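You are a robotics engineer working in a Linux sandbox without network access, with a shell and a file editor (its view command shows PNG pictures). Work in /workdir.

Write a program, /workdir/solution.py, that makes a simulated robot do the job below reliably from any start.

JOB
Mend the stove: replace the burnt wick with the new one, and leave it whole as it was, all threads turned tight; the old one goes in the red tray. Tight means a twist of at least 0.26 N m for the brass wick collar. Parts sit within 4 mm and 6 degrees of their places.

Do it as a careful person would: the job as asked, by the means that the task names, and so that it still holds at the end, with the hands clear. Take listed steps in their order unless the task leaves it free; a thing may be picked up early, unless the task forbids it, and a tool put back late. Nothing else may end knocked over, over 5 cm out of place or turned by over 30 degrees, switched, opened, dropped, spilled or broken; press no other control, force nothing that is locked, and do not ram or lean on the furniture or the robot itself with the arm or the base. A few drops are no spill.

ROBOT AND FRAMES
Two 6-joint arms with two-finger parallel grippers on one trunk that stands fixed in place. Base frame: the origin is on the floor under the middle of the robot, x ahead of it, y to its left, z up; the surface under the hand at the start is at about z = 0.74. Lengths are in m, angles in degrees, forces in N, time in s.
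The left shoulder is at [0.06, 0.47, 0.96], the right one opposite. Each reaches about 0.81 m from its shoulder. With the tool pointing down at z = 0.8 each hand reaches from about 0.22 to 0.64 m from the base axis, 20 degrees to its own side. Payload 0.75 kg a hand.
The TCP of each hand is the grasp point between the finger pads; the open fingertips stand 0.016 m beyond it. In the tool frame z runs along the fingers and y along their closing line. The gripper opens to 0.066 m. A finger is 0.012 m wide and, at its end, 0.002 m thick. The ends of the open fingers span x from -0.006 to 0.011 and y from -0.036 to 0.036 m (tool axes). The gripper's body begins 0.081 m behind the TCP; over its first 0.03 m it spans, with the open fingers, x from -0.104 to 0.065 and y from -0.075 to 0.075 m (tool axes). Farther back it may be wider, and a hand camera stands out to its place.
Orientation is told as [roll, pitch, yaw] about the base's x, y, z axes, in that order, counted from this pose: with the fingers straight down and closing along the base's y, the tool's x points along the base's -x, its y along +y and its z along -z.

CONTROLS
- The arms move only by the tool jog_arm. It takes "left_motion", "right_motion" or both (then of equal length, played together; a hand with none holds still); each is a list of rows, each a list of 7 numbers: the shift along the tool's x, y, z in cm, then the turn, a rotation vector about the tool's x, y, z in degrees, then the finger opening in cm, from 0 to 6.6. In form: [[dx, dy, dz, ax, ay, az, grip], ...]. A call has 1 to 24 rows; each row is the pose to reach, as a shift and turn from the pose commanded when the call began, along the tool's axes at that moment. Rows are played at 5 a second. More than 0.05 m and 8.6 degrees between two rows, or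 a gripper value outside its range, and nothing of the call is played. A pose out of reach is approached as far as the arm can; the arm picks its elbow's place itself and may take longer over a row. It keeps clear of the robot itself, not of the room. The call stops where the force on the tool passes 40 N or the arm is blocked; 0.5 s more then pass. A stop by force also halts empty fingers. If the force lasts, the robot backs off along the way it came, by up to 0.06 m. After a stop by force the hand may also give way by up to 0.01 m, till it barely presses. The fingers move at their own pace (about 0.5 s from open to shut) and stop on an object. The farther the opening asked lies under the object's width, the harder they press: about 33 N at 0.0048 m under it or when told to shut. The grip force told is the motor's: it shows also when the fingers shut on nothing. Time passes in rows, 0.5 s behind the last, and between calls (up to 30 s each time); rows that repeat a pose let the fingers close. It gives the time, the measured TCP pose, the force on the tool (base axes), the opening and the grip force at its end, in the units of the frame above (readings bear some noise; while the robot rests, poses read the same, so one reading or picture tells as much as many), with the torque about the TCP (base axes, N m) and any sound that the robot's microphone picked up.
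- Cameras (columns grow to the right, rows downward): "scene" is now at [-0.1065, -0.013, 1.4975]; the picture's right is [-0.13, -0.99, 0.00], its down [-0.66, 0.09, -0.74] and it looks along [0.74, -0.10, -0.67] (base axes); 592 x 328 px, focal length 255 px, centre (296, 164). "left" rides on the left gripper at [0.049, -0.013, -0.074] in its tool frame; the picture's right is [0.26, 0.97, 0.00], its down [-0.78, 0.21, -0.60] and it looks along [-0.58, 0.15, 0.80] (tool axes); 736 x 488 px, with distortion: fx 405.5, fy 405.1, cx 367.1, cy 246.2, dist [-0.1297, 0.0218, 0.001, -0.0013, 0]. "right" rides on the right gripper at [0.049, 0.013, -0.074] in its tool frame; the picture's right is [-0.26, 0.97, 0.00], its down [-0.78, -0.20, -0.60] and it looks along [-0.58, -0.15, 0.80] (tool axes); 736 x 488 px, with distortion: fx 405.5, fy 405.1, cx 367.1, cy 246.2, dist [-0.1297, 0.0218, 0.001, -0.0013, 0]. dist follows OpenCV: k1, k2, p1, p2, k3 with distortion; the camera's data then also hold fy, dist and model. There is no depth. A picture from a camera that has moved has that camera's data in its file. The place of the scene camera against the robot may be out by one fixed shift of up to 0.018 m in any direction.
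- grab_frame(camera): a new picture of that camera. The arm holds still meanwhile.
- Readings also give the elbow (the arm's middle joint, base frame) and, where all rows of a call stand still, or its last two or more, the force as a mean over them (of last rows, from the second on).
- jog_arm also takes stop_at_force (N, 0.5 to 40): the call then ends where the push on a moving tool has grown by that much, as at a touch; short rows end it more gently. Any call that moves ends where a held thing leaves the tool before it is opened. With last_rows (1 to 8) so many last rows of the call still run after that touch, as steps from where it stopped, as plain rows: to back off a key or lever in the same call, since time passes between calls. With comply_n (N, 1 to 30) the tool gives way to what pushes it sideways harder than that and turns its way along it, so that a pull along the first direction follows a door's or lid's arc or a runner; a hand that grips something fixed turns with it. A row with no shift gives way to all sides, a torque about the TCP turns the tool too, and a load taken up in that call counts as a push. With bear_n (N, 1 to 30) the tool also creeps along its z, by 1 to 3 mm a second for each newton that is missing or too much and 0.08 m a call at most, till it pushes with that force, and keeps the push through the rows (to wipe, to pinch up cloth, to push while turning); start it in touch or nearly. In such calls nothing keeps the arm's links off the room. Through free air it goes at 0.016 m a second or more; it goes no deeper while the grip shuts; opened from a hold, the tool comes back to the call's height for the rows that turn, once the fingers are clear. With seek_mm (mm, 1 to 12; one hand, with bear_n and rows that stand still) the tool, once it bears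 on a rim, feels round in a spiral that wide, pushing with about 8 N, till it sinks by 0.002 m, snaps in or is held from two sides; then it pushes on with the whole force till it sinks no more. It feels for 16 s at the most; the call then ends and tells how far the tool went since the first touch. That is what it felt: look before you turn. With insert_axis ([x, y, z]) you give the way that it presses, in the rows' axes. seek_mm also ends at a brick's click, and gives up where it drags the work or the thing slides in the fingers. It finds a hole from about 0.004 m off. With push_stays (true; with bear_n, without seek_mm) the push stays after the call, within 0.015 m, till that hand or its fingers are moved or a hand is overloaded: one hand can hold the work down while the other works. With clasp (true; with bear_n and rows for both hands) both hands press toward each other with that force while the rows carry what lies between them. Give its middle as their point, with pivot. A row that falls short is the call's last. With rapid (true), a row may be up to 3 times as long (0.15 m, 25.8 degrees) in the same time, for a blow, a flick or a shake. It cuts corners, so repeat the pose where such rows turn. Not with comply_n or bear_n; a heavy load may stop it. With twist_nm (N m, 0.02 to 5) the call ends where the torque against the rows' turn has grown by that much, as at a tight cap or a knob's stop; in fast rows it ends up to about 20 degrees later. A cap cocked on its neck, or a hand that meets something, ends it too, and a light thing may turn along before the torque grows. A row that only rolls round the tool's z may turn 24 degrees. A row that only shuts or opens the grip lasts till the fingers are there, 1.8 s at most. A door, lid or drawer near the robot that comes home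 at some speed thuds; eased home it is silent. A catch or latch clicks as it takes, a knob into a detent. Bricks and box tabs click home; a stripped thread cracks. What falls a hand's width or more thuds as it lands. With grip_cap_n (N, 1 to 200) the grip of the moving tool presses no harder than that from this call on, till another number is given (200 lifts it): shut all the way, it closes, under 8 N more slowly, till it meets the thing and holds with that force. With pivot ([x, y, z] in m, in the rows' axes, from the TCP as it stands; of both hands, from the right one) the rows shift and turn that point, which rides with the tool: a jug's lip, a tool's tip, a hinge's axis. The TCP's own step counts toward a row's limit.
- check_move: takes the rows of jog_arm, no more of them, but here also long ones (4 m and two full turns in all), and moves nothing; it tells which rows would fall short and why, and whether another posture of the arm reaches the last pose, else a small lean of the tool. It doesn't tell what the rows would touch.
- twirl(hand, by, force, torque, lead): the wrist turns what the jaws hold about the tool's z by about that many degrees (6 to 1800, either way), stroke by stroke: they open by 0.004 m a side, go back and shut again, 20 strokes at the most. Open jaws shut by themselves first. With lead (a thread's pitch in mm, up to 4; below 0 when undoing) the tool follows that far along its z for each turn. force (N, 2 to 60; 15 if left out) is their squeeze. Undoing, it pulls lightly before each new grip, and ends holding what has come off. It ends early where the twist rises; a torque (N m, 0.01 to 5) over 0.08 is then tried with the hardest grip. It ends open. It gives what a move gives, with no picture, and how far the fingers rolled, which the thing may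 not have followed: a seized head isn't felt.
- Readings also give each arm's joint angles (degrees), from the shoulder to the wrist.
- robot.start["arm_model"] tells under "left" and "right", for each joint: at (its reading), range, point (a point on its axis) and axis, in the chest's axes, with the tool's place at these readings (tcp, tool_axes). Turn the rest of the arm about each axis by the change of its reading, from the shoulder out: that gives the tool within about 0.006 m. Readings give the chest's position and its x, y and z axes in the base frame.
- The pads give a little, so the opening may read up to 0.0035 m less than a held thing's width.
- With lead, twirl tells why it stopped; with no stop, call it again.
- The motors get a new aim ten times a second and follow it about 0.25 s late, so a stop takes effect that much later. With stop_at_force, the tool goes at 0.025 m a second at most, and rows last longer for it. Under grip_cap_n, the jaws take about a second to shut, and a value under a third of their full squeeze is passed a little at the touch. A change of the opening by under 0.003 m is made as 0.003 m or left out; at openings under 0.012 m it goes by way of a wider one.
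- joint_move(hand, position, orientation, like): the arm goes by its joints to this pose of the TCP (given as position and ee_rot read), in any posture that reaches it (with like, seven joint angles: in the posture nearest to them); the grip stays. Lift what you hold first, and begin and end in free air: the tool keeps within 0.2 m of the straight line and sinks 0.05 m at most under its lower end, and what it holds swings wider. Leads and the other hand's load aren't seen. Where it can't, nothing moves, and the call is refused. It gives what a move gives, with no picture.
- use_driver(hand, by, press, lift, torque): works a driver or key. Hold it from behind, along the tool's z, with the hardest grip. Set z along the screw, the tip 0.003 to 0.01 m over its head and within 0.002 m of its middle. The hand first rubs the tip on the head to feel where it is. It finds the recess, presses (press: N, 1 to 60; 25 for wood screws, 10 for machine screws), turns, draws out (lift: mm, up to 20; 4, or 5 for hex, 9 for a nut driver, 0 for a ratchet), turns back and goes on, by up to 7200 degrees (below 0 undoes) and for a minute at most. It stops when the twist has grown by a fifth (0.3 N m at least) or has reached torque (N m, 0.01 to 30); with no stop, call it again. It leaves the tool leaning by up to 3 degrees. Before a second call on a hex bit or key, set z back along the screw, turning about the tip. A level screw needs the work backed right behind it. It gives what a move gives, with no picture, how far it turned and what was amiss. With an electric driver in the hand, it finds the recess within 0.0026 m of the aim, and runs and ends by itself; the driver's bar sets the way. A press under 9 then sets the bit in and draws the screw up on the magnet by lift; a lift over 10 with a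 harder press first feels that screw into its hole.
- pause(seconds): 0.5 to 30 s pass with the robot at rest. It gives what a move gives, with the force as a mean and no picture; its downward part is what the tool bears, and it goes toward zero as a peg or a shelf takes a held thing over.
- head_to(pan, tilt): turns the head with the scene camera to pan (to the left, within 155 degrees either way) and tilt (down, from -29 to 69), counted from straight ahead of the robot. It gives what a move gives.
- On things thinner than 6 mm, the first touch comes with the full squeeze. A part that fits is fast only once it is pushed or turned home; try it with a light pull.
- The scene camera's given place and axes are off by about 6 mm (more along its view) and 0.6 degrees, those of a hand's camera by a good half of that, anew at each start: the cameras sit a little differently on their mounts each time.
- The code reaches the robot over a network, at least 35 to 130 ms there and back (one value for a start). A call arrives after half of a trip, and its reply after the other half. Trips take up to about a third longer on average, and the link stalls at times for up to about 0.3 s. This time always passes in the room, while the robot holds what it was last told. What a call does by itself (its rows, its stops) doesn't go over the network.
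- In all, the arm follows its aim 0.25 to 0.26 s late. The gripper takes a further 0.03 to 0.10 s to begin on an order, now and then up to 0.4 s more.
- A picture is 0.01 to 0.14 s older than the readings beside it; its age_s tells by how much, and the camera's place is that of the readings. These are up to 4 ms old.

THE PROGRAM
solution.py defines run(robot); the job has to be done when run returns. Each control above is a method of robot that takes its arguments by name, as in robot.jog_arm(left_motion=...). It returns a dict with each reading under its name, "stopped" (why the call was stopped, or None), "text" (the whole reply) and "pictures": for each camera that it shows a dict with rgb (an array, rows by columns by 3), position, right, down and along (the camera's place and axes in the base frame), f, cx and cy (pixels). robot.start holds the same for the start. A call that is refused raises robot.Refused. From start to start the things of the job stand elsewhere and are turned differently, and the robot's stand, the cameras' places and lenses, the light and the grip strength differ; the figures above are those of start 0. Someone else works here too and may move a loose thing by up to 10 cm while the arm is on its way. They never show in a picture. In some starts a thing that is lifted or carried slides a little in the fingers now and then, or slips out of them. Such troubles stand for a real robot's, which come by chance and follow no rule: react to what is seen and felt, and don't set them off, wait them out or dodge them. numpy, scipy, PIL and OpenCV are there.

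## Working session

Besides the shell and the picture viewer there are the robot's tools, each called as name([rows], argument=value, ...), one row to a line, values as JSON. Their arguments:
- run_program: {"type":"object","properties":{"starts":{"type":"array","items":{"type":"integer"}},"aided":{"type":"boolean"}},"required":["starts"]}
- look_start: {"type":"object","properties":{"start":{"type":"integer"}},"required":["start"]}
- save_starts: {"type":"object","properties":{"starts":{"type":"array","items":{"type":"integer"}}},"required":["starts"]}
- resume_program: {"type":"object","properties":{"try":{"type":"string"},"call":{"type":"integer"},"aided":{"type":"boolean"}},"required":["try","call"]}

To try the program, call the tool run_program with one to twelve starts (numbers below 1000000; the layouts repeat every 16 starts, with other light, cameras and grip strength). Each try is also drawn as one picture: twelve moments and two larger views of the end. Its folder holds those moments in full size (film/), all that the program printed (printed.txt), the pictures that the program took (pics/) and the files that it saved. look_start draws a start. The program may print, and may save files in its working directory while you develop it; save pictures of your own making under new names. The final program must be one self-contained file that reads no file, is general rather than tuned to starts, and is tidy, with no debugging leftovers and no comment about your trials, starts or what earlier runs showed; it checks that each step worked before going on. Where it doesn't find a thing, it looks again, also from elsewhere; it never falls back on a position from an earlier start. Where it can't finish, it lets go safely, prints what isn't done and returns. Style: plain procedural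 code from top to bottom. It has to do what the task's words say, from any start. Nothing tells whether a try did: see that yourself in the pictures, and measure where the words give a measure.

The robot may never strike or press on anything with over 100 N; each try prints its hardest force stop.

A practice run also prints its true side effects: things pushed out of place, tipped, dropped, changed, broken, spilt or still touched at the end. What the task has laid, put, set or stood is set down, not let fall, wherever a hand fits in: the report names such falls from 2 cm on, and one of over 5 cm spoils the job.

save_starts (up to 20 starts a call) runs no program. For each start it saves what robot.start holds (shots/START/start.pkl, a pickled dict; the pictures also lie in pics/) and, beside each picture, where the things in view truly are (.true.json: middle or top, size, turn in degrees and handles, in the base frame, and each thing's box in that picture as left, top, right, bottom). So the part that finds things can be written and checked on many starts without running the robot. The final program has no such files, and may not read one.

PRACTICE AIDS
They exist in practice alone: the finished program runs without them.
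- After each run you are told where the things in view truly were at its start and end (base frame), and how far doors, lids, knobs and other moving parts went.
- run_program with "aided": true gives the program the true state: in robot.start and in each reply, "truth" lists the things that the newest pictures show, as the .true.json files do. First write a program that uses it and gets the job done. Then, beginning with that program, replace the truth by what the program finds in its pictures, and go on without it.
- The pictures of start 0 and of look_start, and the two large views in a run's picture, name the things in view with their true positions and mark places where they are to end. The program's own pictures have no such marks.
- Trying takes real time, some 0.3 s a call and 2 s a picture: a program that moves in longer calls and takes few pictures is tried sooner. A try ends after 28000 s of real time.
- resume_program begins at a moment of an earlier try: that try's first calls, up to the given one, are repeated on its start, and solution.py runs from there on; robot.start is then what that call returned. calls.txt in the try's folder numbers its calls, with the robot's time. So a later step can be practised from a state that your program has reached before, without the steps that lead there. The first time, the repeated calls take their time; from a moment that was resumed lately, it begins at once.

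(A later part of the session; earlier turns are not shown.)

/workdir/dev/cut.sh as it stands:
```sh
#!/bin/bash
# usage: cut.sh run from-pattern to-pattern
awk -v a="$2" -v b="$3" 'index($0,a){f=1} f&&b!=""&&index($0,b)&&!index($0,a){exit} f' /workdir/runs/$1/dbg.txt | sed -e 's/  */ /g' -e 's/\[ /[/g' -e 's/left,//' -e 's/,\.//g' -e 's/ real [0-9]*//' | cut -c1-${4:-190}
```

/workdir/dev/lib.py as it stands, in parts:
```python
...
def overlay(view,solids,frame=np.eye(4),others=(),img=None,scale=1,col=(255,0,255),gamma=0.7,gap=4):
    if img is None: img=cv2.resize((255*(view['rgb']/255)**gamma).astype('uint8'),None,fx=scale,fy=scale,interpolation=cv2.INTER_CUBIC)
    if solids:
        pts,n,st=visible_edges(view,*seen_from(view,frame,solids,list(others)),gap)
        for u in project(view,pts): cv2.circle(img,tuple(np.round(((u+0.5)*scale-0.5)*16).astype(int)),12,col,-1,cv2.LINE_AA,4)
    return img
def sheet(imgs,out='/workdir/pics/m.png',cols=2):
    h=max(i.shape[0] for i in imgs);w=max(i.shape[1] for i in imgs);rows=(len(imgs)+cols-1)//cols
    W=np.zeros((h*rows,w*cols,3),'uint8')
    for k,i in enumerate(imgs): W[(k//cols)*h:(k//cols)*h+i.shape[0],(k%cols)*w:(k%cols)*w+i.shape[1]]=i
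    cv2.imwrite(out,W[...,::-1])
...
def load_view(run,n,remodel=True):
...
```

```bash
cd /workdir && sed 's/  */ /g' runs/023_start7/dbg.txt | cut -c1-260 | grep -v travel
```

```text
survey() [call 0 t 0 real 0]
 look 1 scene call 4
 search(.,tank,.,0.75) -> ['sh 0.60 li 0.63 n 68 [581. 271. 740.] tilt 0 yaw 0']
 search(.,red tray,.,0.75) -> ['sh 0.77 li 0.83 n 12 [601. 8. 740.] tilt 0 yaw 59']
 search(.,new wick,.,0.75) -> ['sh 0.63 li 0.84 n 28 [408. 38. 739.] tilt 0 yaw 0']
look 2 left call 6
calibrate_mount(left) -> [ 51.5 -15.9 -78.1] [-31.2 -24. 72.4]
look 3 left call 8
sight_stove(.,{'first': True}) -> sh 0.39 n 230 moved [-1.8 -0.5 8.9] [ 1.1 -0.9 0.2] at [581.4 270.8 739.8] tilt 0.4 yaw -90.0 truth d=[ 43. 20. -28.] tilt 0 yaw -90.0
solve_calibration(left,.,.,0.0) -> miss 0.37 off [ 0. -0.05 -0.05 -1.69 -1.86 0.02] shift [-8.6 -0.3 3.2] stove [558.6 252.2 737.2] [ 0. 0. -0.8] mount [-0. 0. -0.4] [-0.1 -0. -0. ]
look 4 left call 10
sight_stove(.,{'first': False}) -> sh 0.64 n 368 moved [0. 0. 0.] [ 0. -0. 0.] at [558.6 252.2 737.2] tilt 0.0 yaw -90.8 truth d=[ 21. 1. -30.] tilt 0 yaw -90.0
solve_calibration(left,.,.,0.0) -> miss 1.72 off [ 0.01 0.68 0.15 -1.4 -2.33 0.34] shift [-9. 0.2 8.1] stove [556.4 251.8 738.8] [ 0. 0. -0.3] mount [0.1 0.2 0.2] [-0.2 -0.1 -0.1]
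look 5 left call 12
sight_stove(.,{'first': False}) -> sh 0.68 n 422 moved [-0. 0. 0.] [ 0. -0. 0.] at [556.4 251.8 738.8] tilt 0.0 yaw -90.3 truth d=[ 18. 1. -29.] tilt 0 yaw -90.0
solve_calibration(left,.,.,0.0) -> miss 2.27 off [ 0.01 -0.28 -0.05 -0.99 -0.72 1.23] shift [-3.7 -1.2 -2.5] stove [552.3 253.5 739.9] [0. 0. 0.8] mount [ 0.2 0. -1.3] [-0.2 0. -0.1]
look 6 left call 14
sight_stove(.,{'first': False}) -> sh 0.66 n 411 moved [-0. 0. 0.] [0. 0. 0.] at [552.3 253.5 739.9] tilt 0.0 yaw -89.2 truth d=[ 14. 2. -28.] tilt 0 yaw -90.0
solve_calibration(left,.,.,0.0) -> miss 2.18 off [ 0.01 -0.16 -0.09 -1.01 -0.79 1.26] shift [-4. -1.4 -2.2] stove [551.7 252.8 740.1] [0. 0. 0.8] mount [ 0.2 -0. -1.8] [-0.2 -0. -0.2]
look 7 left call 16
sight_stove(.,{'first': False}) -> sh 0.67 n 341 moved [-0. 0. -0.] [ 0. -0. -0.] at [551.7 252.8 740.1] tilt 0.0 yaw -89.2 truth d=[ 14. 2. -27.] tilt 0 yaw -90.0
solve_calibration(left,.,.,0.0) -> miss 2.08 off [ 0.01 -0.08 -0.16 -1. -0.79 1.07] shift [-4.2 -1.5 -2.2] stove [551.3 251.9 740.2] [0. 0. 0.6] mount [ 0.2 -0.1 -2.3] [-0.1 -0. -0.2]
look 8 left call 18
sight_stove(.,{'first': False}) -> sh 0.65 n 409 moved [0. 0. 0.] [ 0. -0. 0.] at [551.3 251.9 740.2] tilt 0.0 yaw -89.4 truth d=[ 13. 1. -27.] tilt 0 yaw -90.0
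solve_calibration(left,.,.,0.0) -> miss 2.01 off [ 0.02 -0.13 -0.05 -0.97 -0.8 0.86] shift [-3.8 -1.3 -2. ] stove [550.7 251.7 740.2] [0. 0. 0.4] mount [ 0.1 -0.1 -2.1] [-0.2 -0.1 -0.1]
look 9 left call 20
sight_stove(.,{'first': False}) -> sh 0.66 n 385 moved [-0. 0. -0.] [ 0. 0. -0.] at [550.7 251.7 740.2] tilt 0.0 yaw -89.6 truth d=[ 13. 1. -27.] tilt 0 yaw -90.0
solve_calibration(left,.,.,0.0) -> miss 1.92 off [ 0.02 -0.08 -0.02 -0.95 -0.89 0.88] shift [-3.8 -1.3 -1.6] stove [550.8 251.4 740.2] [0. 0. 0.4] mount [ 0.1 -0.1 -2.2] [-0.2 -0.1 -0.2]
look 10 left call 22
sight_stove(.,{'first': False}) -> sh 0.67 n 420 moved [-0. 0. 0.] [0. 0. 0.] at [550.8 251.4 740.2] tilt 0.0 yaw -89.6 truth d=[ 13. 0. -27.] tilt 0 yaw -90.0
solve_calibration(left,.,.,0.0) -> miss 1.86 off [ 0.02 -0.09 -0.01 -0.94 -0.88 0.84] shift [-3.8 -1.3 -1.6] stove [550.8 251.3 740.2] [0. 0. 0.4] mount [ 0.1 -0.2 -2.1] [-0.2 -0.1 -0.2]
END calls 23 t 62.8 real 97 cpu 19
```

```bash
cd /workdir && bash dev/cut.sh 023_start4 'look 51 left' 'look 53 left' 200; export OMP_NUM_THREADS=1 OPENBLAS_NUM_THREADS=1; cat > dev/t53.py <<'E'
exec(open('/workdir/dev/lib.py').read())
run=sys.argv[1];ims=[]
for n in sys.argv[2:]:
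    v=load_view(run,int(n))
    print(n,{k:(x['centre'],x.get('tilt')) for k,x in v['truth'].items() if 'centre' in x})
    ims.append(overlay(v,[]))
sheet(ims,cols=2 if len(ims)<5 else 3)
E
python dev/t53.py 023_start4 51 52 53 54 55 56
```

```text
 look 51 left call 259
 observe_held(.,left) -> True at [548.7 298.1 881.9] tilt 0.9 last sh 0.76 n 236 moved [-0. -0.1 0.6] [-0. -0.6 0. ] at [548.7 298.1 881.9] tilt 0.9 yaw -89.4 truth d=[0. -2. 1.] tilt 1 yaw -101.0
 observe(.,tank) -> True sh 0.75 n 131 moved [-0.4 -0.3 1.9] [-0. -0.5 0. ] at [550.4 297.6 742.6] tilt 0.5 yaw -89.5 truth d=[11. -3. -25.] tilt 0 yaw -90.0
 lower(.,0.039) [call 259 t 573]
 move(.) -> calls 1 p=[553.5 294.4 901.2] err=[0.3 -1.1 2.6] 0.3deg F=[1.4, -0.5, -0.7] Tz=-0.02 gap=46.6 q6=0.3
 settle(0.0008) -> calls 4 p=[554.2 295. 895.8] err=[1. -0.5 -2.7] 0.2deg F=[2.2, -1.1, -0.8] Tz=0.01 gap=46.6 q6=-0.1
 move(.,{'step': 0.004}) -> calls 1 p=[555.3 294.5 887. ] err=[2.2 -1. 4.4] 0.5deg F=[1.4, 0.0, 1.3] Tz=-0.04 gap=46.6 q6=0.3
 move(.,{'step': 0.004}) -> calls 1 p=[558.5 293.2 875.6] err=[5.4 -2.3 26. ] 2.2deg F=[-11.2, 4.1, 19.8] Tz=0.01 gap=46.6 q6=0.3
 wiggle(.,0.004) [call 266 t 589]
 move(.) -> calls 1 p=[555.9 294.3 875.5] err=[2.7 -1.2 4. ] 1.1deg F=[4.3, -0.7, 4.1] Tz=0.0 gap=46.6 q6=0.2
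 move(.,{'step': 0.004}) -> calls 1 p=[558.9 293.3 874.5] err=[5.7 -2.2 25. ] 2.4deg F=[-9.2, 2.4, 18.9] Tz=0.01 gap=46.3 q6=0.2
 wiggle(.,0.006) [call 268 t 596]
 move(.) -> calls 1 p=[555.9 293.9 875. ] err=[2.7 -1.6 4.5] 0.8deg F=[0.3, -0.6, -0.1] Tz=0.03 gap=46.3 q6=0.2
 move(.,{'step': 0.004}) -> calls 1 p=[558.9 293.1 873.4] err=[5.8 -2.4 23.8] 2.4deg F=[-3.7, 1.6, 18.2] Tz=0.04 gap=46.3 q6=0.3
 wiggle(.,0.008) [call 270 t 604]
 move(.) -> calls 1 p=[556.1 294. 873.4] err=[2.9 -1.5 4. ] 0.8deg F=[-1.2, -0.1, 2.4] Tz=0.03 gap=46.3 q6=-0.0
 move(.,{'step': 0.004}) -> calls 1 p=[558.4 292.7 872.4] err=[5.3 -2.8 22.8] 2.4deg F=[-3.2, 1.2, 18.6] Tz=-0.01 gap=46.3 q6=0.1
 lower(.,0.039) -> False
 move(.) -> calls 1 p=[552.2 295.4 920. ] err=[-0.8 -0. -5.5] 0.6deg F=[2.2, -1.2, -1.0] Tz=-0.02 gap=46.3 q6=0.1
 put_aside(left) [call 273 t 615]
 set_down(.) [call 273 t 615]
 travel(.) -> calls 1 p=[394.9 192.9 802.9] err=[2.2 -2.3 0.2] 0.4deg F=[2.0, -1.5, -0.1] Tz=0.01 gap=46.3 q6=4.7
 look 52 left call 275
 observe_held(.,left) -> True at [384.6 201.8 766.5] tilt 15.6 last sh 0.81 n 263 moved [2.6 -2.2 1.8] [-5.2 -6.1 0.1] at [384.6 201.8 766.5] tilt 15.6 yaw -104.2 truth d=[1. -4. 1.] tilt 15 yaw -119.
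 lower(.,0.0) [call 275 t 619]
 move(.) -> calls 1 p=[392.4 194. 783.9] err=[0.1 -1.6 -1.5] 0.4deg F=[-0.5, 1.1, -0.5] Tz=0.02 gap=46.3 q6=4.7
 settle(0.002) -> calls 0 p=[392.4 194. 783.9] err=[0.1 -1.6 -1.5] 0.4deg F=[-0.5, 1.1, -0.5] Tz=0.02 gap=46.3 q6=4.7
 move(.,{'step': 0.004}) -> calls 1 p=[395.7 191.5 780.5] err=[3.5 -4.1 5.1] 1.0deg F=[0.1, -0.2, 0.4] Tz=0.01 gap=46.3 q6=4.8
 lower(.,0.0) -> True
 let_go(left) [call 277 t 625]
 press(0.0) -> calls 1 p=[395.7 191.4 780.5] err=[-0.1 -0.1 0. ] 0.1deg F=[-0.3, -0.4, 1.5] Tz=0.01 gap=46.3 q6=4.6
 set_fingers(6.4) -> calls 1 p=[395.6 191. 780.6] err=[-0.1 -0.5 0.1] 0.3deg F=[-0.2, -0.1, 0.6] Tz=0.02 gap=64.3 q6=4.4
 move(.) -> calls 1 p=[386.6 198. 819.4] err=[0.1 -0.8 -1.4] 0.2deg F=[0.9, -1.5, -1.2] Tz=0.02 gap=64.3 q6=5.0
51 {'new wick': ([0.55, 0.3, 0.838], 0), 'stove chimney': ([0.403, 0.702, 0.794], 0), 'stove top plate': ([0.631, 0.743, 0.75], 0), 'iron pan rest': ([0.578, 0.538, 0.754], 0), 'brass wick collar': ([0.548, 0.3, 0.906], 1), 'burnt wick': ([0.597, -0.057, 0.767], 0), 'paraffin stove tank': ([0.539, 0.301, 0.799], 0), 'paraffin stove leaflet': ([0.823, 0.19, 0.873], 0), 'red tray': ([0.604, -0.051, 0.755], 0)}
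52 {'new wick': ([0.387, 0.203, 0.763], 0), 'stove chimney': ([0.403, 0.702, 0.794], 0), 'stove top plate': ([0.631, 0.743, 0.75], 0), 'iron pan rest': ([0.578, 0.538, 0.754], 0), 'brass wick collar': ([0.389, 0.201, 0.79], 15), 'burnt wick': ([0.597, -0.057, 0.767], 0), 'paraffin stove tank': ([0.538, 0.301, 0.799], 0), 'red tray': ([0.604, -0.051, 0.755], 0), 'paraffin stove leaflet': ([0.823, 0.19, 0.873], 0)}
53 {'new wick': ([0.393, 0.198, 0.763], 0), 'stove chimney': ([0.403, 0.702, 0.794], 0), 'stove top plate': ([0.631, 0.743, 0.75], 0), 'iron pan rest': ([0.578, 0.538, 0.754], 0), 'brass wick collar': ([0.393, 0.197, 0.765], 0), 'burnt wick': ([0.597, -0.057, 0.767], 0), 'paraffin stove tank': ([0.538, 0.301, 0.799], 0), 'red tray': ([0.604, -0.051, 0.755], 0), 'paraffin stove leaflet': ([0.823, 0.19, 0.873], 0)}
54 {'new wick': ([0.393, 0.198, 0.763], 0), 'stove chimney': ([0.403, 0.702, 0.794], 0), 'stove top plate': ([0.631, 0.743, 0.75], 0), 'iron pan rest': ([0.578, 0.538, 0.754], 0), 'brass wick collar': ([0.393, 0.197, 0.765], 0), 'burnt wick': ([0.597, -0.057, 0.767], 0), 'paraffin stove tank': ([0.538, 0.301, 0.799], 0), 'red tray': ([0.604, -0.051, 0.755], 0), 'paraffin stove leaflet': ([0.823, 0.19, 0.873], 0)}
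55 {'new wick': ([0.406, 0.204, 0.763], 0), 'stove chimney': ([0.403, 0.702, 0.794], 0), 'stove top plate': ([0.631, 0.743, 0.75], 0), 'iron pan rest': ([0.578, 0.538, 0.754], 0), 'brass wick collar': ([0.549, 0.301, 0.908], 1), 'burnt wick': ([0.597, -0.057, 0.767], 0), 'paraffin stove tank': ([0.538, 0.301, 0.799], 0), 'paraffin stove leaflet': ([0.823, 0.19, 0.873], 0), 'red tray': ([0.604, -0.051, 0.755], 0)}
56 {'new wick': ([0.406, 0.204, 0.763], 0), 'stove chimney': ([0.403, 0.702, 0.794], 0), 'stove top plate': ([0.631, 0.743, 0.75], 0), 'iron pan rest': ([0.578, 0.538, 0.754], 0), 'brass wick collar': ([0.55, 0.299, 0.835], 0), 'burnt wick': ([0.597, -0.057, 0.767], 0), 'paraffin stove tank': ([0.538, 0.301, 0.799], 0), 'paraffin stove leaflet': ([0.823, 0.19, 0.873], 0), 'red tray': ([0.604, -0.051, 0.755], 0)}
```

View /workdir/pics/m.png

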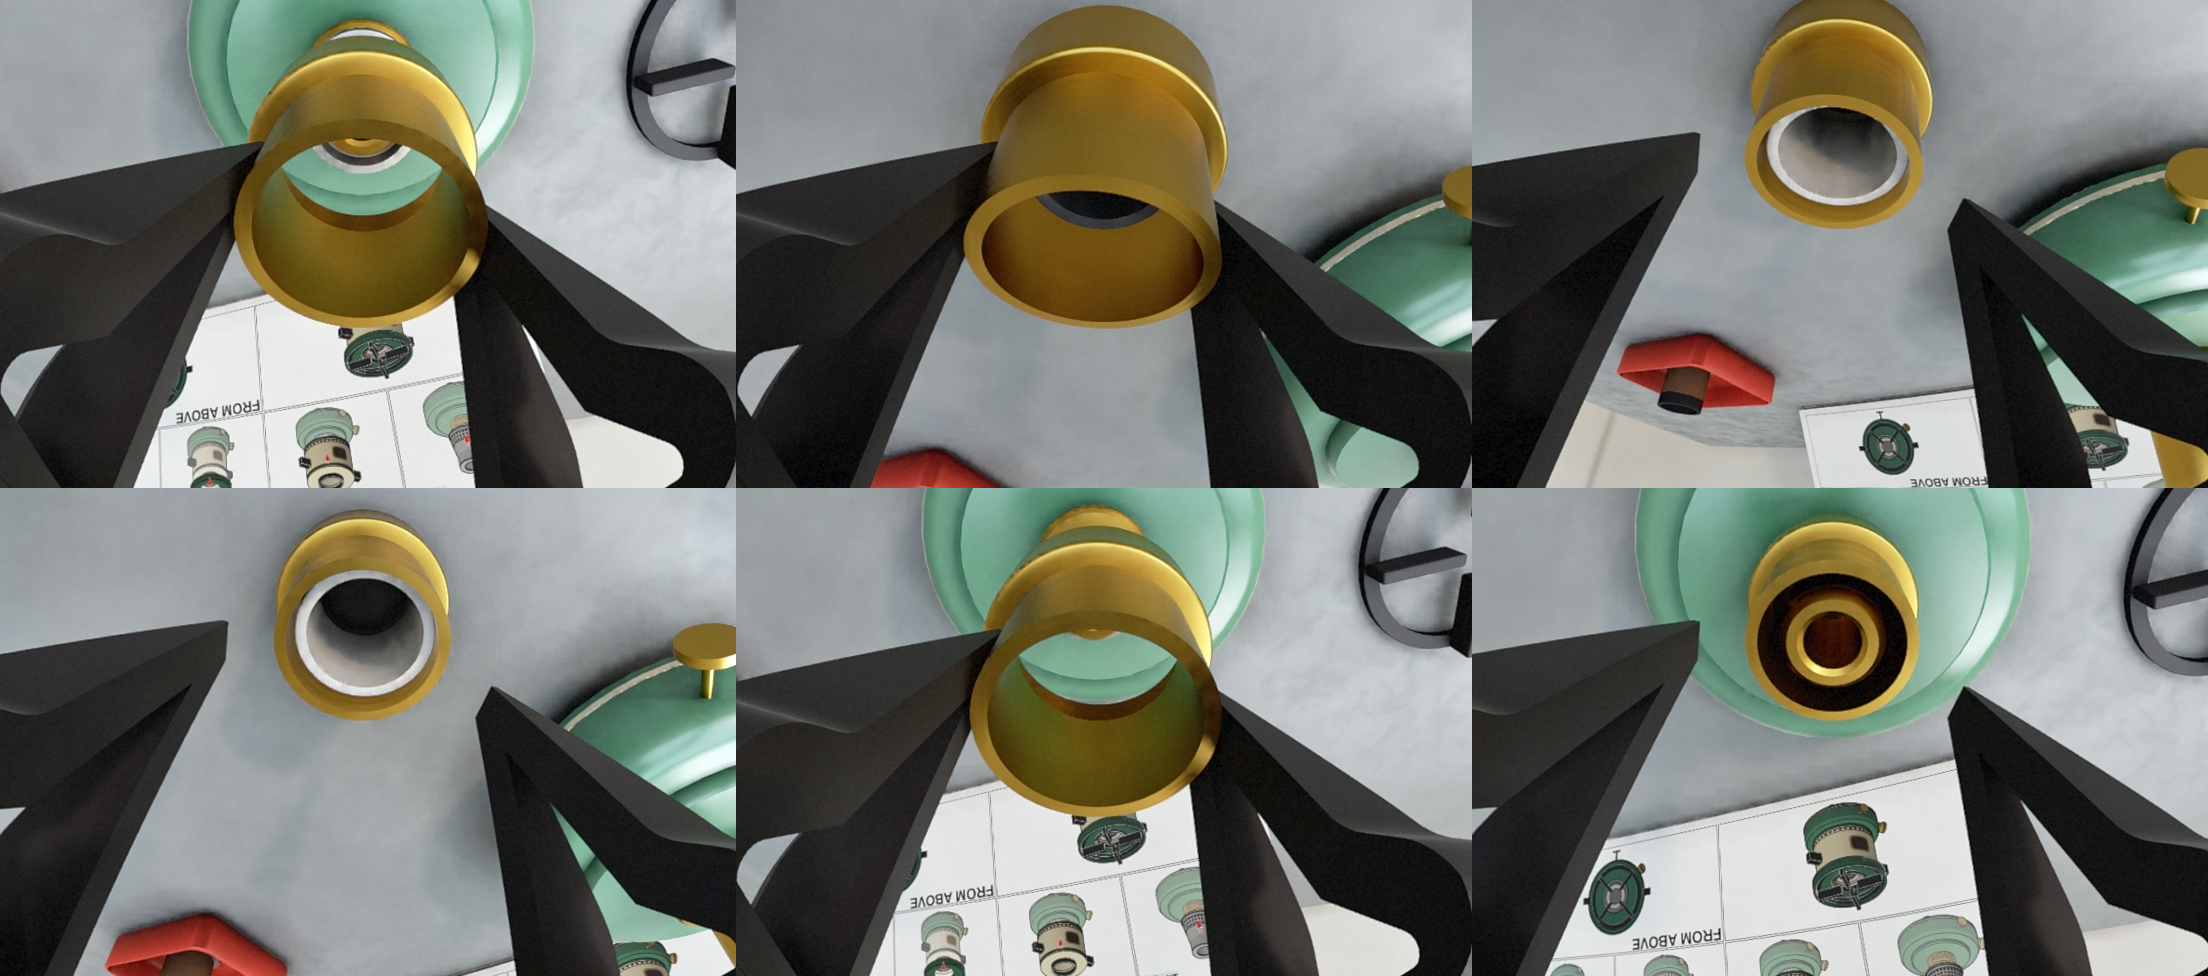

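```bash
cd /workdir && bash dev/cut.sh 023_start4 'bring(top plate,chimney' 'bring(pan rest,top' 200 | grep -v -E '^ *(press|set_fingers|let_go|sight_st|solve_cal)' | head -80
```

```text
bring(top plate,chimney) [call 445 t 962]
 plan_pick(top plate,chimney) -> left top lean 0 world lean 0 q [-26. 53. 62. -0. 63. -85.] cpu 63
 pick_up(top plate,hold) [call 445 t 962]
 travel(.) -> calls 1 p=[555.9 706.1 808.8] err=[-3.6 2.1 1.6] 1.0deg F=[1.0, -0.1, -0.5] Tz=0.04 gap=29.8 q6=-84.7
 look 74 left call 447
 observe(.,top plate) -> True sh 0.63 n 111 moved [0.4 0. 0.2] [0.1 -0.2 -0. ] at [629.5 740.9 740.1] tilt 0.3 yaw -41.2 truth d=[-1. -2. 0.] tilt 0 yaw -39.0
 come_in(.) [call 447 t 968]
 move(.) -> calls 1 p=[555.9 705.5 794.2] err=[-3.8 1.5 -2.9] 0.8deg F=[4.4, 2.5, -0.4] Tz=-0.01 gap=29.8 q6=-84.8
 settle(0.002) -> calls 2 p=[558.9 703.5 796. ] err=[-0.8 -0.5 -1.1] 0.2deg F=[-1.4, -1.1, -0.7] Tz=0.06 gap=29.8 q6=-85.1
 move(.) -> calls 1 p=[560.7 704.1 765. ] err=[1.1 -0. -0.1] 0.3deg F=[2.1, 0.6, -0.9] Tz=0.0 gap=29.8 q6=-85.1
 settle(0.0012) -> calls 2 p=[559.2 703.6 765.5] err=[-0.3 -0.5 0.4] 0.3deg F=[-1.9, -1.2, 0.2] Tz=0.02 gap=29.8 q6=-85.3
 lift_off(left) [call 454 t 982]
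 move(.,{'step': 0.007}) -> calls 1 p=[556.7 703.3 779.2] err=[-2.8 -0.8 -7.9] 1.0deg F=[3.7, 2.4, -3.6] Tz=0.05 gap=4.8 q6=-85.3
 settle(0.004) -> calls 1 p=[559.6 704.3 785.3] err=[0. 0.2 -1.8] 0.2deg F=[6.3, 3.5, -4.4] Tz=0.0 gap=4.8 q6=-85.3
 set_down(chimney) [call 456 t 986]
 travel(.) -> calls 2 p=[480.8 327.6 950.8] err=[2.2 -2.4 1.2] 0.1deg F=[2.4, -0.6, -3.6] Tz=-0.05 gap=4.8 q6=-94.3
 look 75 left call 459
 observe_held(.,left) -> True at [550.7 290.4 925.5] tilt 0.1 last sh 0.16 n 15 moved [-0. -2.7 1.7] [-1.2 0.1 -0.9] at [550.7 290.4 925.5] tilt 0.1 yaw -95.9 truth d=[1. -4. 3.] tilt 1 yaw -95.0
 observe(.,tank) -> True sh 0.62 n 100 moved [-1.3 -0.3 1. ] [-0.1 0.1 -0.1] at [548.3 295.2 741.7] tilt 0.2 yaw -94.3 truth d=[11. -6. -26.] tilt 0 yaw -95.0
 lower(.,0.011) [call 459 t 993]
 move(.) -> calls 1 p=[481.1 327.9 940.1] err=[1.7 -3.2 5.4] 0.3deg F=[0.9, -0.6, -2.5] Tz=-0.03 gap=4.8 q6=-93.0
 settle(0.0008) -> calls 4 p=[480.7 331.9 935.5] err=[1.3 0.8 0.9] 0.2deg F=[-1.2, 0.7, -2.9] Tz=-0.01 gap=4.8 q6=-93.2
 move(.,{'step': 0.004}) -> calls 1 p=[480.4 331.2 921.9] err=[1.1 0.1 8.3] 0.5deg F=[-5.8, 2.6, 5.6] Tz=0.0 gap=4.8 q6=-93.5
 wiggle(.,0.004) [call 465 t 1006]
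 move(.) -> calls 1 p=[479.8 331.1 921.9] err=[0.4 0.1 4. ] 0.5deg F=[0.5, 0.1, 1.2] Tz=0.01 gap=4.8 q6=-93.1
 move(.,{'step': 0.004}) -> calls 1 p=[480.4 330.9 921.9] err=[1.1 -0.1 8.3] 0.7deg F=[-3.6, 2.9, 6.1] Tz=-0.03 gap=4.8 q6=-93.2
 wiggle(.,0.006) [call 467 t 1013]
 move(.) -> calls 1 p=[479.4 330.4 921.7] err=[0. -0.6 3.7] 0.2deg F=[-2.0, 0.9, 1.1] Tz=0.0 gap=4.8 q6=-93.0
 move(.,{'step': 0.004}) -> calls 1 p=[480.1 330.3 921.8] err=[0.8 -0.8 8.2] 0.5deg F=[-5.0, 1.3, 2.7] Tz=-0.01 gap=4.8 q6=-92.9
 wiggle(.,0.008) [call 469 t 1019]
 move(.) -> calls 1 p=[479.4 330.3 921.9] err=[0.1 -0.8 4. ] 0.3deg F=[-3.2, 0.7, -0.1] Tz=-0.01 gap=4.8 q6=-93.0
 move(.,{'step': 0.004}) -> calls 1 p=[479.7 330.2 921.4] err=[0.3 -0.9 7.8] 0.5deg F=[-2.5, 1.3, 5.3] Tz=0.01 gap=4.8 q6=-92.9
 lower(.,0.011) -> False
 move(.) -> calls 1 p=[476.6 331.2 945.5] err=[-2. 1.3 -4. ] 0.9deg F=[-2.1, 0.5, -5.1] Tz=0.0 gap=4.8 q6=-94.5
 put_aside(left) [call 472 t 1028]
 set_down(.) [call 472 t 1028]
 travel(.) -> calls 1 p=[345.2 148.4 794.1] err=[6.1 -7.7 8.3] 1.5deg F=[-0.8, 0.0, 4.2] Tz=0.0 gap=4.8 q6=-75.9
 look 76 left call 474
 observe_held(.,left) -> True at [412.3 101.9 769.8] tilt 20.8 last sh 0.31 n 45 moved [0.6 -1.4 -4.6] [0.6 1. -0.7] at [412.3 101.9 769.8] tilt 20.8 yaw -110.8 truth d=[2. -4. 0.] tilt 21 yaw -105.0
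 lower(.,0.0) [call 474 t 1033]
 move(.) -> calls 1 p=[344.3 155.1 779.6] err=[5.1 -1.8 2.3] 0.7deg F=[-0.3, 0.7, -0.2] Tz=-0.05 gap=4.8 q6=-103.9
 settle(0.002) -> calls 1 p=[340.4 156.4 777.3] err=[1.1 -0.5 -0. ] 0.4deg F=[-0.3, 0.0, -1.8] Tz=-0.03 gap=4.8 q6=-104.5
 move(.,{'step': 0.004}) -> calls 1 p=[341.7 154. 773.1] err=[2.4 -2.9 5.8] 0.5deg F=[-1.2, 1.7, 8.2] Tz=-0.03 gap=4.8 q6=-104.8
 lower(.,0.0) -> True
 move(.) -> calls 1 p=[350.9 163.4 809.8] err=[-1.9 -1.8 -2.6] 0.7deg F=[-1.2, 1.2, -1.1] Tz=0.01 gap=30.0 q6=-101.5
 look 77 left call 481
 observe(.,top plate) -> True sh 0.68 n 144 moved [3. -2.6 3.4] [2. -0.2 -0. ] at [403. 103.4 744. ] tilt 2.0 yaw -107.6 truth d=[1. -4. 1.] tilt 2 yaw -105.0
 !! set_down(chimney) the top plate did not go down into its place
 plan_pick(top plate,chimney) -> left top lean 0 world lean 2 q [48. 32. 103. -2. 44. -82.] cpu 67
 pick_up(top plate,hold) [call 481 t 1046]
 travel(.) -> calls 1 p=[348.1 156.1 810.2] err=[1.5 -0.5 -2.5] 0.6deg F=[-0.3, 0.1, -0.8] Tz=-0.02 gap=30.0 q6=-81.9
 look 78 left call 483
 observe(.,top plate) -> True sh 0.70 n 124 moved [-0.2 -0.5 0.5] [0.1 -0.2 -0. ] at [402.9 102.9 744.6] tilt 2.2 yaw -107.6 truth d=[1. -4. 2.] tilt 2 yaw -105.0
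 come_in(.) [call 483 t 1051]
 move(.) -> calls 1 p=[347.4 153.8 802.9] err=[1. -2.6 -0.3] 0.6deg F=[1.2, -1.6, 0.0] Tz=0.05 gap=30.0 q6=-81.1
 settle(0.002) -> calls 1 p=[346.4 156.7 801.6] err=[0. 0.3 -1.6] 0.3deg F=[0.2, -0.2, 0.2] Tz=0.1 gap=30.0 q6=-81.8
 move(.) -> calls 1 p=[345. 159.3 769.9] err=[-1.5 1.7 -1.3] 0.8deg F=[-2.3, 2.2, -0.6] Tz=0.03 gap=30.0 q6=-81.8
 settle(0.0012) -> calls 3 p=[346.9 158.2 770.7] err=[0.3 0.6 -0.5] 0.3deg F=[-0.3, 1.3, -1.1] Tz=0.0 gap=30.0 q6=-82.0
 lift_off(left) [call 490 t 1064]
 move(.,{'step': 0.007}) -> calls 1 p=[345.7 159. 787.7] err=[-0.9 1.4 -3.6] 0.2deg F=[1.6, -2.2, -2.9] Tz=-0.02 gap=5.5 q6=-81.9
 settle(0.004) -> calls 0 p=[345.7 159. 787.7] err=[-0.9 1.4 -3.6] 0.2deg F=[1.6, -2.2, -2.9] Tz=-0.02 gap=5.5 q6=-81.9
 set_down(chimney) [call 491 t 1066]
 travel(.) -> calls 1 p=[480.3 337.7 945.8] err=[-2.5 0.5 -2.8] 0.5deg F=[1.3, -1.0, -2.7] Tz=0.0 gap=5.5 q6=-101.7
 look 79 left call 493
 observe_held(.,left) -> True at [548.9 298.4 921.6] tilt 0.7 last sh 0.17 n 12 moved [-0.5 -5.6 4.8] [-2.1 -1.2 -2.2] at [548.9 298.4 921.6] tilt 0.7 yaw -93.4 truth d=[-0. -4. 3.] tilt 1 yaw -89.0
 observe(.,tank) -> True sh 0.63 n 86 moved [-1.1 -0.6 1.1] [-0.1 -0. -0.4] at [548.6 294.9 741.8] tilt 0.1 yaw -94.6 truth d=[12. -6. -26.] tilt 0 yaw -95.0
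 lower(.,0.011) [call 493 t 1072]
 move(.) -> calls 1 p=[479.7 336.9 931.9] err=[-2.7 0.3 -1.8] 0.3deg F=[0.6, -0.4, -2.8] Tz=0.01 gap=5.5 q6=-103.2
 settle(0.0008) -> calls 3 p=[482.7 336.5 933.2] err=[0.3 -0.1 -0.5] 0.2deg F=[0.6, 0.1, -3.8] Tz=-0.02 gap=5.5 q6=-103.4
 move(.,{'step': 0.004}) -> calls 1 p=[483.1 336.9 917.5] err=[0.7 0.3 4.8] 0.6deg F=[-1.4, 1.6, 6.6] Tz=-0.08 gap=5.5 q6=-103.5
 move(.) -> calls 1 p=[483.1 336.7 918. ] err=[0.7 0.2 0.5] 0.4deg F=[0.8, -0.2, -2.3] Tz=-0.08 gap=5.5 q6=-103.5
 lower(.,0.011) -> True
 move(.) -> calls 1 p=[482.1 337.7 957.7] err=[-0.9 0.5 -2.3] 0.6deg F=[0.8, 0.4, -1.3] Tz=-0.02 gap=30.5 q6=-102.7
 look 80 left call 503
 observe(.,tank) -> True sh 0.55 n 122 moved [1.3 0.2 -0. ] [0.1 0.1 0.6] at [551. 295.8 740.6] tilt 0.2 yaw -93.7 truth d=[14. -5. -27.] tilt 0 yaw -95.0
 observe(.,top plate) -> True sh 0.78 n 93 moved [0.1 0. 0.3] [-0.2 -0.4 -0. ] at [551.5 295.5 892.9] tilt 0.3 yaw -93.7 truth d=[0. -4. 1.] tilt 0 yaw -90.0
 in_place top plate chimney True [0.1 0. 0.3] [-0.1 -0.4 0. ]
```

```bash
cd /workdir && for s in 6 11; do echo "=== $s"; grep -B14 -A10 '!!' runs/023_start$s/dbg.txt | sed -e 's/  */ /g' -e 's/\[ /[/g' -e 's/left,//' -e 's/,\.//g' -e 's/ real [0-9]*//' | cut -c1-190; done
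```

```text
=== 6
 press(0.0) -> calls 1 p=[360.5 194.9 782.7] err=[1. -0.8 0.2] 0.4deg F=[1.4, -1.4, 0.7] Tz=0.03 gap=46.4 q6=2.7
 set_fingers(6.4) -> calls 1 p=[359.9 195.4 782.7] err=[0.5 -0.4 0.1] 0.2deg F=[-0.3, -0.3, 0.0] Tz=0.0 gap=63.5 q6=2.7
 move(.) -> calls 1 p=[356.8 197.9 821.5] err=[-2.2 1.6 -3.2] 0.7deg F=[-1.6, 0.3, -0.8] Tz=-0.01 gap=63.5 q6=2.8
 look 32 left call 163
 observe(.,wick collar) -> True sh 0.82 n 203 moved [3. -1.7 -0.1] [0.2 0.2 -0. ] at [362.9 191.9 739.3] tilt 0.3 yaw -102.5 truth d=[1. 5. -0.] tilt 0 yaw -108.0
 in_place wick collar None True None
bring(burnt wick,red tray) [call 163 t 356]
 plan_pick(burnt wick,red tray) -> left top lean 45 world lean 44 q [29. 30. 100. -3. 8. 4.] cpu 32
 pick_up(burnt wick,hold) [call 163 t 356]
 travel(.) -> calls 1 p=[530.3 213.5 889.7] err=[0.4 -2.3 2.4] 0.4deg F=[-0.4, -0.1, -0.4] Tz=0.05 gap=57.4 q6=3.0
 look 33 left call 165
 observe(.,tank) -> True sh 0.76 n 191 moved [-2.3 0.8 0.2] [-0.4 -0.3 -0. ] at [551. 204.1 739.6] tilt 0.5 yaw -90.2 truth d=[12. 3. -28.] tilt 0 yaw -91.0
 observe(.,burnt wick) -> True sh 0.90 n 123 moved [0.1 -0.1 -0.2] [0.2 0.3 -0. ] at [550.7 204.6 814.3] tilt 0.2 yaw -90.2 truth d=[1. 5. -1.] tilt 0 yaw -88.0
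 come_in(.) [call 165 t 361]
 !! move(.) the left hand cannot reach [0.533 0.215 0.877]
 plan_pick(burnt wick,red tray) -> left top lean 45 world lean 45 q [20. 33. 95. 63. 32. -88.] cpu 34
 pick_up(burnt wick,hold) [call 165 t 361]
 travel(.) -> calls 1 p=[537.6 227.9 884.1] err=[1.4 -0.4 0. ] 0.2deg F=[2.9, -1.1, -0.3] Tz=-0.05 gap=57.4 q6=-87.4
 look 34 left call 167
 observe(.,tank) -> True sh 0.71 n 211 moved [-0.6 0.8 0.3] [-0.2 -0. -0. ] at [550.4 204.8 739.6] tilt 0.2 yaw -90.3 truth d=[11. 4. -28.] tilt 0 yaw -91.0
 observe(.,burnt wick) -> True sh 0.78 n 129 moved [0. -0. -0.1] [0. -0.1 0. ] at [550.5 205. 814.3] tilt 0.1 yaw -90.3 truth d=[1. 5. -1.] tilt 0 yaw -88.0
 come_in(.) [call 167 t 367]
 move(.) -> calls 1 p=[539.9 221.6 876.8] err=[0. -0.8 -0.4] 0.2deg F=[0.6, 0.0, 0.4] Tz=-0.07 gap=57.4 q6=-87.1
 settle(0.002) -> calls 0 p=[539.9 221.6 876.8] err=[0. -0.8 -0.4] 0.2deg F=[0.6, 0.0, 0.4] Tz=-0.07 gap=57.4 q6=-87.1
 move(.) -> calls 1 p=[551.7 204.2 853.2] err=[0.1 1. -1.3] 0.3deg F=[-0.1, 0.5, -0.1] Tz=-0.06 gap=57.4 q6=-87.8
=== 11
 observe(.,wick collar) -> True sh 0.87 n 192 moved [-0. 0.1 -0. ] [0.4 0.1 -0. ] at [550.6 202.5 810.1] tilt 0.1 yaw -90.3 truth d=[1. 3. 1.] tilt 0 yaw -98.0
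 in_place wick collar tank True [-0. 0.3 -0. ] [0.4 0.1 0. ]
run_collar_down(left) [call 265 t 562]
 grip_collar(160.0) [call 265 t 562]
 travel(.) -> calls 1 p=[549.1 201.9 888.7] err=[-1.6 -0.5 -5.4] 0.6deg F=[-0.6, 0.5, -1.2] Tz=0.03 gap=64.1 q6=0.1
 look 50 left call 267
 observe(.,tank) -> True sh 0.63 n 316 moved [-0.2 0.4 0.4] [-0.4 0.1 -0. ] at [550.4 201.8 740.2] tilt 0.4 yaw -90.3 truth d=[12. 1. -27.] tilt 0 yaw -91.0
 observe(.,tank) -> True sh 0.75 n 210 moved [-0.8 1.2 2. ] [0. -0.3 -0. ] at [549.7 203.1 741.7] tilt 0.3 yaw -90.3 truth d=[12. 2. -26.] tilt 0 yaw -91.0
 observe(.,wick collar,0.002) -> True sh 0.85 n 186 moved [-0. 0.1 0. ] [0.5 0.1 -0. ] at [550.4 202.6 810.2] tilt 0.3 yaw -90.3 truth d=[1. 4. 1.] tilt 0 yaw -98.0
 come_in(.) [call 267 t 565]
 move(.) -> calls 1 p=[548.5 202.4 877.9] err=[-0.7 -0.6 -6.3] 0.4deg F=[6.3, -2.9, 1.2] Tz=0.0 gap=64.1 q6=0.2
 settle(0.002) -> calls 2 p=[548.9 203.7 886. ] err=[-0.2 0.7 1.9] 0.3deg F=[1.2, -0.5, -0.6] Tz=0.03 gap=64.1 q6=0.1
 move(.) -> calls 1 p=[551.6 202.6 860.1] err=[2.4 -0.4 7.9] 0.7deg F=[0.3, -0.4, -0.3] Tz=-0.01 gap=64.1 q6=0.1
 move(.) -> calls 1 p=[549.2 203.6 895. ] err=[0.1 0.6 0.8] 0.1deg F=[-4.1, 2.4, -1.1] Tz=0.01 gap=64.1 q6=0.1
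 !! come_in(.) the left hand met something on its way in
 move(.) -> calls 1 p=[549.8 203.5 936. ] err=[0.5 -0.1 -1. ] 0.3deg F=[6.9, -2.9, 0.5] Tz=0.03 gap=64.1 q6=0.1
 travel(.) -> calls 1 p=[549.1 203.3 898.9] err=[-0. 0.3 4.7] 0.6deg F=[-5.3, 2.9, -0.2] Tz=-0.01 gap=64.1 q6=0.1
 look 51 left call 275
 observe(.,tank) -> True sh 0.54 n 248 moved [1. -1. 0.6] [-0.5 -0.5 -0. ] at [550.9 201.8 740.3] tilt 0.7 yaw -90.3 truth d=[13. 1. -27.] tilt 0 yaw -91.0
 observe(.,tank) -> True sh 0.77 n 202 moved [-1.1 1.2 2.2] [-0. -0.4 0. ] at [550. 202.9 741.9] tilt 0.4 yaw -90.3 truth d=[12. 2. -26.] tilt 0 yaw -91.0
 observe(.,wick collar,0.002) -> True sh 0.87 n 177 moved [0.6 -0.2 1.4] [0.5 0.8 -0. ] at [550.5 202.4 810.1] tilt 0.3 yaw -90.3 truth d=[1. 3. 1.] tilt 0 yaw -98.0
 come_in(.) [call 275 t 581]
 move(.) -> calls 1 p=[551. 202.2 892. ] err=[1.8 -0.7 7.9] 1.0deg F=[2.9, -2.1, 0.5] Tz=-0.01 gap=64.1 q6=0.1
 settle(0.002) -> calls 2 p=[549.2 203.1 882.6] err=[-0.1 0.1 -1.5] 0.1deg F=[2.8, -1.3, 0.1] Tz=0.03 gap=64.1 q6=0.1
 move(.) -> calls 1 p=[549.8 203.3 855. ] err=[0.5 0.4 2.9] 0.2deg F=[-1.7, 1.0, -0.3] Tz=0.04 gap=64.1 q6=-0.0
```

```bash
cd /workdir && f() { sed -e 's/  */ /g' -e 's/\[ /[/g' -e 's/left,//' -e 's/,\.//g' -e 's/ real [0-9]*//' | cut -c1-200; }; echo == 9; grep -B4 -A8 '!!' runs/023_start9/dbg.txt | f;  echo == 12; grep -m1 -B28 -A40 '!!' runs/023_start12/dbg.txt | f
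```

```text
== 9
 travel(.) -> calls 1 p=[531.3 219.5 963. ] err=[0.6 -1.3 -2.5] 0.4deg F=[6.1, -2.6, 1.3] Tz=-0.05 gap=29.9 q6=-14.1
 look 8 left call 18
 observe(.,tank) -> True sh 0.47 n 147 moved [-1.2 -0.8 0.3] [-0.2 0.1 -0.2] at [550.1 199.5 739.7] tilt 0.2 yaw -89.9 truth d=[11. -1. -28.] tilt 0 yaw -90.0
 observe(.,pan rest) -> False sh 0.30 n 37 moved [0.8 -0.9 -0.7] [-0.1 -1.2 1.1] at [550.3 200.1 898.7] tilt 0.2 yaw -89.9 truth d=[0. 0. -0.] tilt 0 yaw -90.0
 !! pick_up(pan rest,hold) the pan rest is not where it should be
 find(pan rest) [call 18 t 47]
 inspect(pan rest,0.16,0.32) [call 18 t 47]
 travel(.) -> calls 1 p=[417.6 235.5 1091. ] err=[1.6 -0.1 -1.4] 0.0deg F=[1.3, -0.4, 0.3] Tz=0.03 gap=66.0 q6=7.3
 look 9 left call 20
 search(.,pan rest,0.16) -> ['sh 0.53 li 0.50 n 19 [574. 192. 877.] tilt 85 yaw -138', 'sh 0.50 li 0.50 n 21 [561. 198. 884.] tilt 95 yaw -123', 'sh 0.50 li 0.49 n 71 [565. 171. 947.] tilt 47 yaw -30'
 travel(.) -> calls 1 p=[515.2 289.2 1006.7] err=[-1.3 -1.3 -3.4] 0.4deg F=[-0.3, -0.5, -0.7] Tz=0.06 gap=66.0 q6=-54.0
 look 10 left call 22
 look_again(pan rest) -> ['sh 0.65 first 0.54 n 66 [552. 198. 910.] tilt 0', 'truth d=[11. -3. -34.] tilt 0 yaw -90.0']
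--
 pick_up(chimney,hold) [call 363 t 735]
 travel(.) -> calls 1 p=[363.4 583.6 896.5] err=[-5.4 -2.9 2.4] 0.9deg F=[0.3, 0.7, 0.7] Tz=-0.01 gap=29.9 q6=-85.8
 look 60 left call 365
 observe(.,chimney) -> False sh 0.05 n 10 moved [-3.2 -22.2 -0.5] [0.6 -0.1 0. ] at [402.5 601. 739.5] tilt 0.8 yaw -28.6 truth d=[-18. -80. -1.] tilt 0 yaw -27.0
 !! pick_up(chimney,hold) the chimney is not where it should be
 find(chimney) [call 365 t 742]
 inspect(chimney,0.16,0.32) [call 365 t 742]
 travel(.) -> calls 1 p=[283.1 518. 974.3] err=[-4.9 -3.5 1.6] 0.6deg F=[-0.6, 0.3, 1.1] Tz=-0.09 gap=66.0 q6=13.1
 look 61 left call 367
 search(.,chimney,0.16) -> ['sh 0.76 li 0.53 n 145 [423. 682. 739.] tilt 0 yaw 62']
 note_found(chimney) -> fallen False on None truth d=[3. 1. -1.] tilt 0 yaw -27.0
 inspect(chimney,0.16,0.32) -> True
 plan_pick(chimney,tank) -> left top lean 0 world lean 0 q [-30. 17. 110. -0. 54. -87.] cpu 57
== 12
 move(.) -> calls 1 p=[551. 155.5 850.4] err=[-0.7 0.8 -2.5] 0.5deg F=[0.2, 0.1, -0.4] Tz=-0.03 gap=63.8 q6=-160.0
 settle(0.001) -> calls 1 p=[551.8 154.6 854. ] err=[0. -0.2 1.1] 0.2deg F=[-2.2, 0.9, -0.8] Tz=-0.01 gap=63.8 q6=-160.1
 set_fingers(0.0,200.0) -> calls 1 p=[552.4 154.6 856.5] err=[0.6 -0.1 3.6] 0.3deg F=[-0.7, -0.5, -0.2] Tz=-0.02 gap=46.9 q6=-160.1
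 collar_height() -> 3.74
 roll(320.0475,{'step': 15}) -> calls 1 p=[551.5 153.7 854.5] err=[-0.3 -1.1 1.7] 0.7deg F=[-5.8, 4.2, 0.6] Tz=-0.07 gap=46.9 q6=159.5
 collar_is_free(left) [call 170 t 368]
 move(.,{'step': 0.004}) -> calls 1 p=[550.1 154.6 861.9] err=[-1.4 0.9 -8.6] 0.6deg F=[-1.2, 0.9, -2.6] Tz=0.02 gap=46.9 q6=159.5
 look 30 left call 172
 observe(.,tank) -> True sh 0.42 n 97 moved [-0.3 -0.5 0.4] [0.3 0.2 -0. ] at [550.8 153.7 743.6] tilt 0.4 yaw -88.7 truth d=[12. 1. -24.] tilt 0 yaw -90.0
 collar_height() -> 8.69
 move(.,{'step': 0.004}) -> calls 1 p=[551.4 153.7 854.9] err=[-0.1 0. 0.4] 0.1deg F=[5.6, -2.9, 4.1] Tz=-0.02 gap=46.9 q6=159.5
 collar_is_free(left) -> False
 grip_collar(-160.0) [call 173 t 374]
 let_go(left) [call 173 t 374]
 press(0.0) -> calls 1 p=[551.3 153.8 855. ] err=[-0.1 0. 0.1] 0.0deg F=[-2.5, 1.4, 0.2] Tz=-0.04 gap=46.9 q6=159.5
 set_fingers(6.4) -> calls 1 p=[551.4 153.7 854.8] err=[-0.1 -0. -0.1] 0.0deg F=[-1.4, 1.2, 0.3] Tz=0.01 gap=63.9 q6=159.5
 roll(-319.4635) -> calls 1 p=[552.4 153.9 853. ] err=[1. 0.3 -2. ] 0.7deg F=[6.0, -3.7, 0.8] Tz=0.04 gap=63.9 q6=-159.4
 look 31 left call 177
 observe(.,tank) -> False sh 0.32 n 178 moved [-0.7 1. 1.7] [0.3 0.2 0.2] at [550.8 153.7 743.6] tilt 0.4 yaw -88.7 truth d=[12. 1. -24.] tilt 0 yaw -90.0
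 observe(.,tank) -> True sh 0.51 n 144 moved [0.5 0.6 2.8] [-0.2 0.2 -0. ] at [551.2 154.1 743.3] tilt 0.3 yaw -88.7 truth d=[12. 1. -24.] tilt 0 yaw -90.0
 observe(.,wick collar,0.002) -> True sh 0.79 n 223 moved [-0.9 0.4 1.7] [-0.1 -0.5 0. ] at [550.4 154.4 810.9] tilt 0.6 yaw 67.7 truth d=[0. 3. 1.] tilt 0 yaw 64.0
 move(.) -> calls 1 p=[552.1 153.9 852.5] err=[0.6 -0.7 -0.4] 0.4deg F=[5.7, -4.1, 1.9] Tz=0.01 gap=63.9 q6=-159.8
 settle(0.001) -> calls 4 p=[552.3 154.4 852.8] err=[0.8 -0.1 -0.1] 0.2deg F=[4.5, -2.2, 0.0] Tz=-0.04 gap=63.9 q6=-160.1
 set_fingers(0.0,200.0) -> calls 1 p=[552.4 154.6 852.8] err=[0.8 -0. -0.1] 0.2deg F=[3.8, -2.0, 0.3] Tz=-0.02 gap=46.6 q6=-160.1
 collar_height() -> 3.62
 # 184 jog_arm stopped: stopped in row 8 (left hand): the held thing left the tool; the commanded pose is now the measured one {}
 roll(320.0027,{'step': 15}) -> stopped in row 8 (le calls 1 p=[561.7 174.9 857.2] err=[0. 0. 0.] 0.0deg F=[-1.3, 3.4, 1.8] Tz=0.0 gap=0.0 q6=-56.0
 collar_is_free(left) [call 184 t 395]
 !! move(.,{'step': 0.004}) the wick collar slipped out of the fingers
bring(wick collar) [call 185 t 397]
 find(wick collar) [call 185 t 397]
 inspect(wick collar,0.16,0.32) [call 185 t 397]
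 travel(.) -> calls 1 p=[415.7 205.7 1036. ] err=[-2.7 -4.4 -0.8] 0.9deg F=[1.3, -0.4, 0.6] Tz=-0.05 gap=66.0 q6=0.2
 look 32 left call 187
 search(.,wick collar,0.16) -> ['sh 0.90 li 0.52 n 76 [543. 147. 810.] tilt 1 yaw -1', 'sh 0.58 li 0.45 n 57 [546. 146. 819.] tilt 15 yaw 154', 'sh 0.49 li 0.45 n 38 [546. 151. 856.] tilt 168 yaw 25']
 travel(.) -> calls 1 p=[500.2 243.4 969.1] err=[-2.4 -5.6 -1.7] 0.6deg F=[2.0, -1.1, 0.4] Tz=0.04 gap=66.0 q6=-61.4
 look 33 left call 189
 look_again(wick collar) -> ['sh 0.90 first 0.90 n 84 [543. 148. 836.] tilt 0', 'sh 0.41 first 0.58 n 42 [544. 149. 839.] tilt 14', 'sh 0.45 first 0.49 n 45 [542. 148. 831.] tilt 167', 'truth d=[1. 3.
 note_found(wick collar) -> fallen True on None truth d=[1. 4. 1.] tilt 0 yaw 48.0
 inspect(wick collar,0.16,0.32) -> True
 plan_pick(wick collar,table) -> left top lean 0 world lean 0 q [32. 57. 38. 4. 86. 56.] cpu 38
 pick_up(wick collar,hold) [call 189 t 413]
 travel(.) -> calls 1 p=[541.4 141.7 893.3] err=[-4.5 -7.2 -1.5] 1.1deg F=[6.1, -3.1, 0.8] Tz=-0.05 gap=66.0 q6=55.4
 look 34 left call 191
 observe(.,wick collar) -> True sh 0.82 n 167 moved [0.1 -0.1 -0.2] [-0.5 0. 0. ] at [543.1 147.6 810.6] tilt 0.3 yaw -90.6 truth d=[1. 4. 1.] tilt 0 yaw 48.0
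 come_in(.) [call 191 t 419]
 move(.) -> calls 1 p=[541.5 142.8 887.3] err=[-4.4 -6.5 2.7] 0.8deg F=[-8.4, 5.4, -0.6] Tz=0.01 gap=66.0 q6=55.5
 settle(0.002) -> calls 1 p=[545.3 148.8 881.9] err=[-0.7 -0.4 -2.7] 0.3deg F=[-6.7, 3.9, -1.1] Tz=-0.02 gap=66.0 q6=55.5
 move(.) -> calls 1 p=[546.6 147.5 847.4] err=[0.7 -1.6 -5.2] 0.2deg F=[6.5, -4.0, 0.6] Tz=0.02 gap=66.0 q6=55.5
 settle(0.0012) -> calls 2 p=[545.4 148.7 851.8] err=[-0.5 -0.5 -0.8] 0.1deg F=[-0.4, 0.7, -0.5] Tz=0.0 gap=66.0 q6=55.5
 set_fingers(0.0,200.0) -> calls 1 p=[545.1 148.4 852.1] err=[-0.8 -0.7 -0.5] 0.3deg F=[-6.9, 4.6, -1.9] Tz=0.05 gap=46.9 q6=55.5
 lift_off(left) [call 197 t 431]
 move(.,{'step': 0.007}) -> calls 1 p=[537.6 155.4 875.5] err=[-7.1 5.4 -50.6] 5.6deg F=[10.3, -5.7, -16.1] Tz=-0.02 gap=46.9 q6=55.6
 # 199 jog_arm stopped: stopped in row 4 (left hand): the arm was blocked; the commanded pose is now the measured one {}
 settle(0.004) -> calls 2 p=[537.2 154. 872.8] err=[0. 0. 0.] 0.0deg F=[-3.5, 1.5, -9.9] Tz=0.03 gap=46.9 q6=55.6
 set_down(.) [call 200 t 438]
 # 201 jog_arm stopped: stopped in row 5 (left hand): the force on the tool passed its limit at 40 N (the readings are from after the stop); the commanded pose is now the measured one {}
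 !! travel(.) the left arm was stopped on its way
 set_down(.) [call 202 t 441]
 # 203 jog_arm stopped: stopped in row 6 (left hand): the force on the tool passed its limit at 40 N (the readings are from after the stop); the commanded pose is now the measured one {}
 !! travel(.) the left arm was stopped on its way
 set_down(.) [call 204 t 444]
 # 205 jog_arm stopped: stopped in row 6 (left hand): the force on the tool passed its limit at 40 N (the readings are from after the stop); the commanded pose is now the measured one {}
 !! travel(.) the left arm was stopped on its way
 put_aside(left) [call 206 t 448]
 set_down(.) [call 206 t 448]
 # 207 jog_arm stopped: stopped in row 17 (left hand): the force on the tool passed its limit at 46 N (the readings are from after the stop); the commanded pose is now the measured one {}
 !! travel(.) the left arm was stopped on its way
 set_down(.) [call 208 t 454]
```

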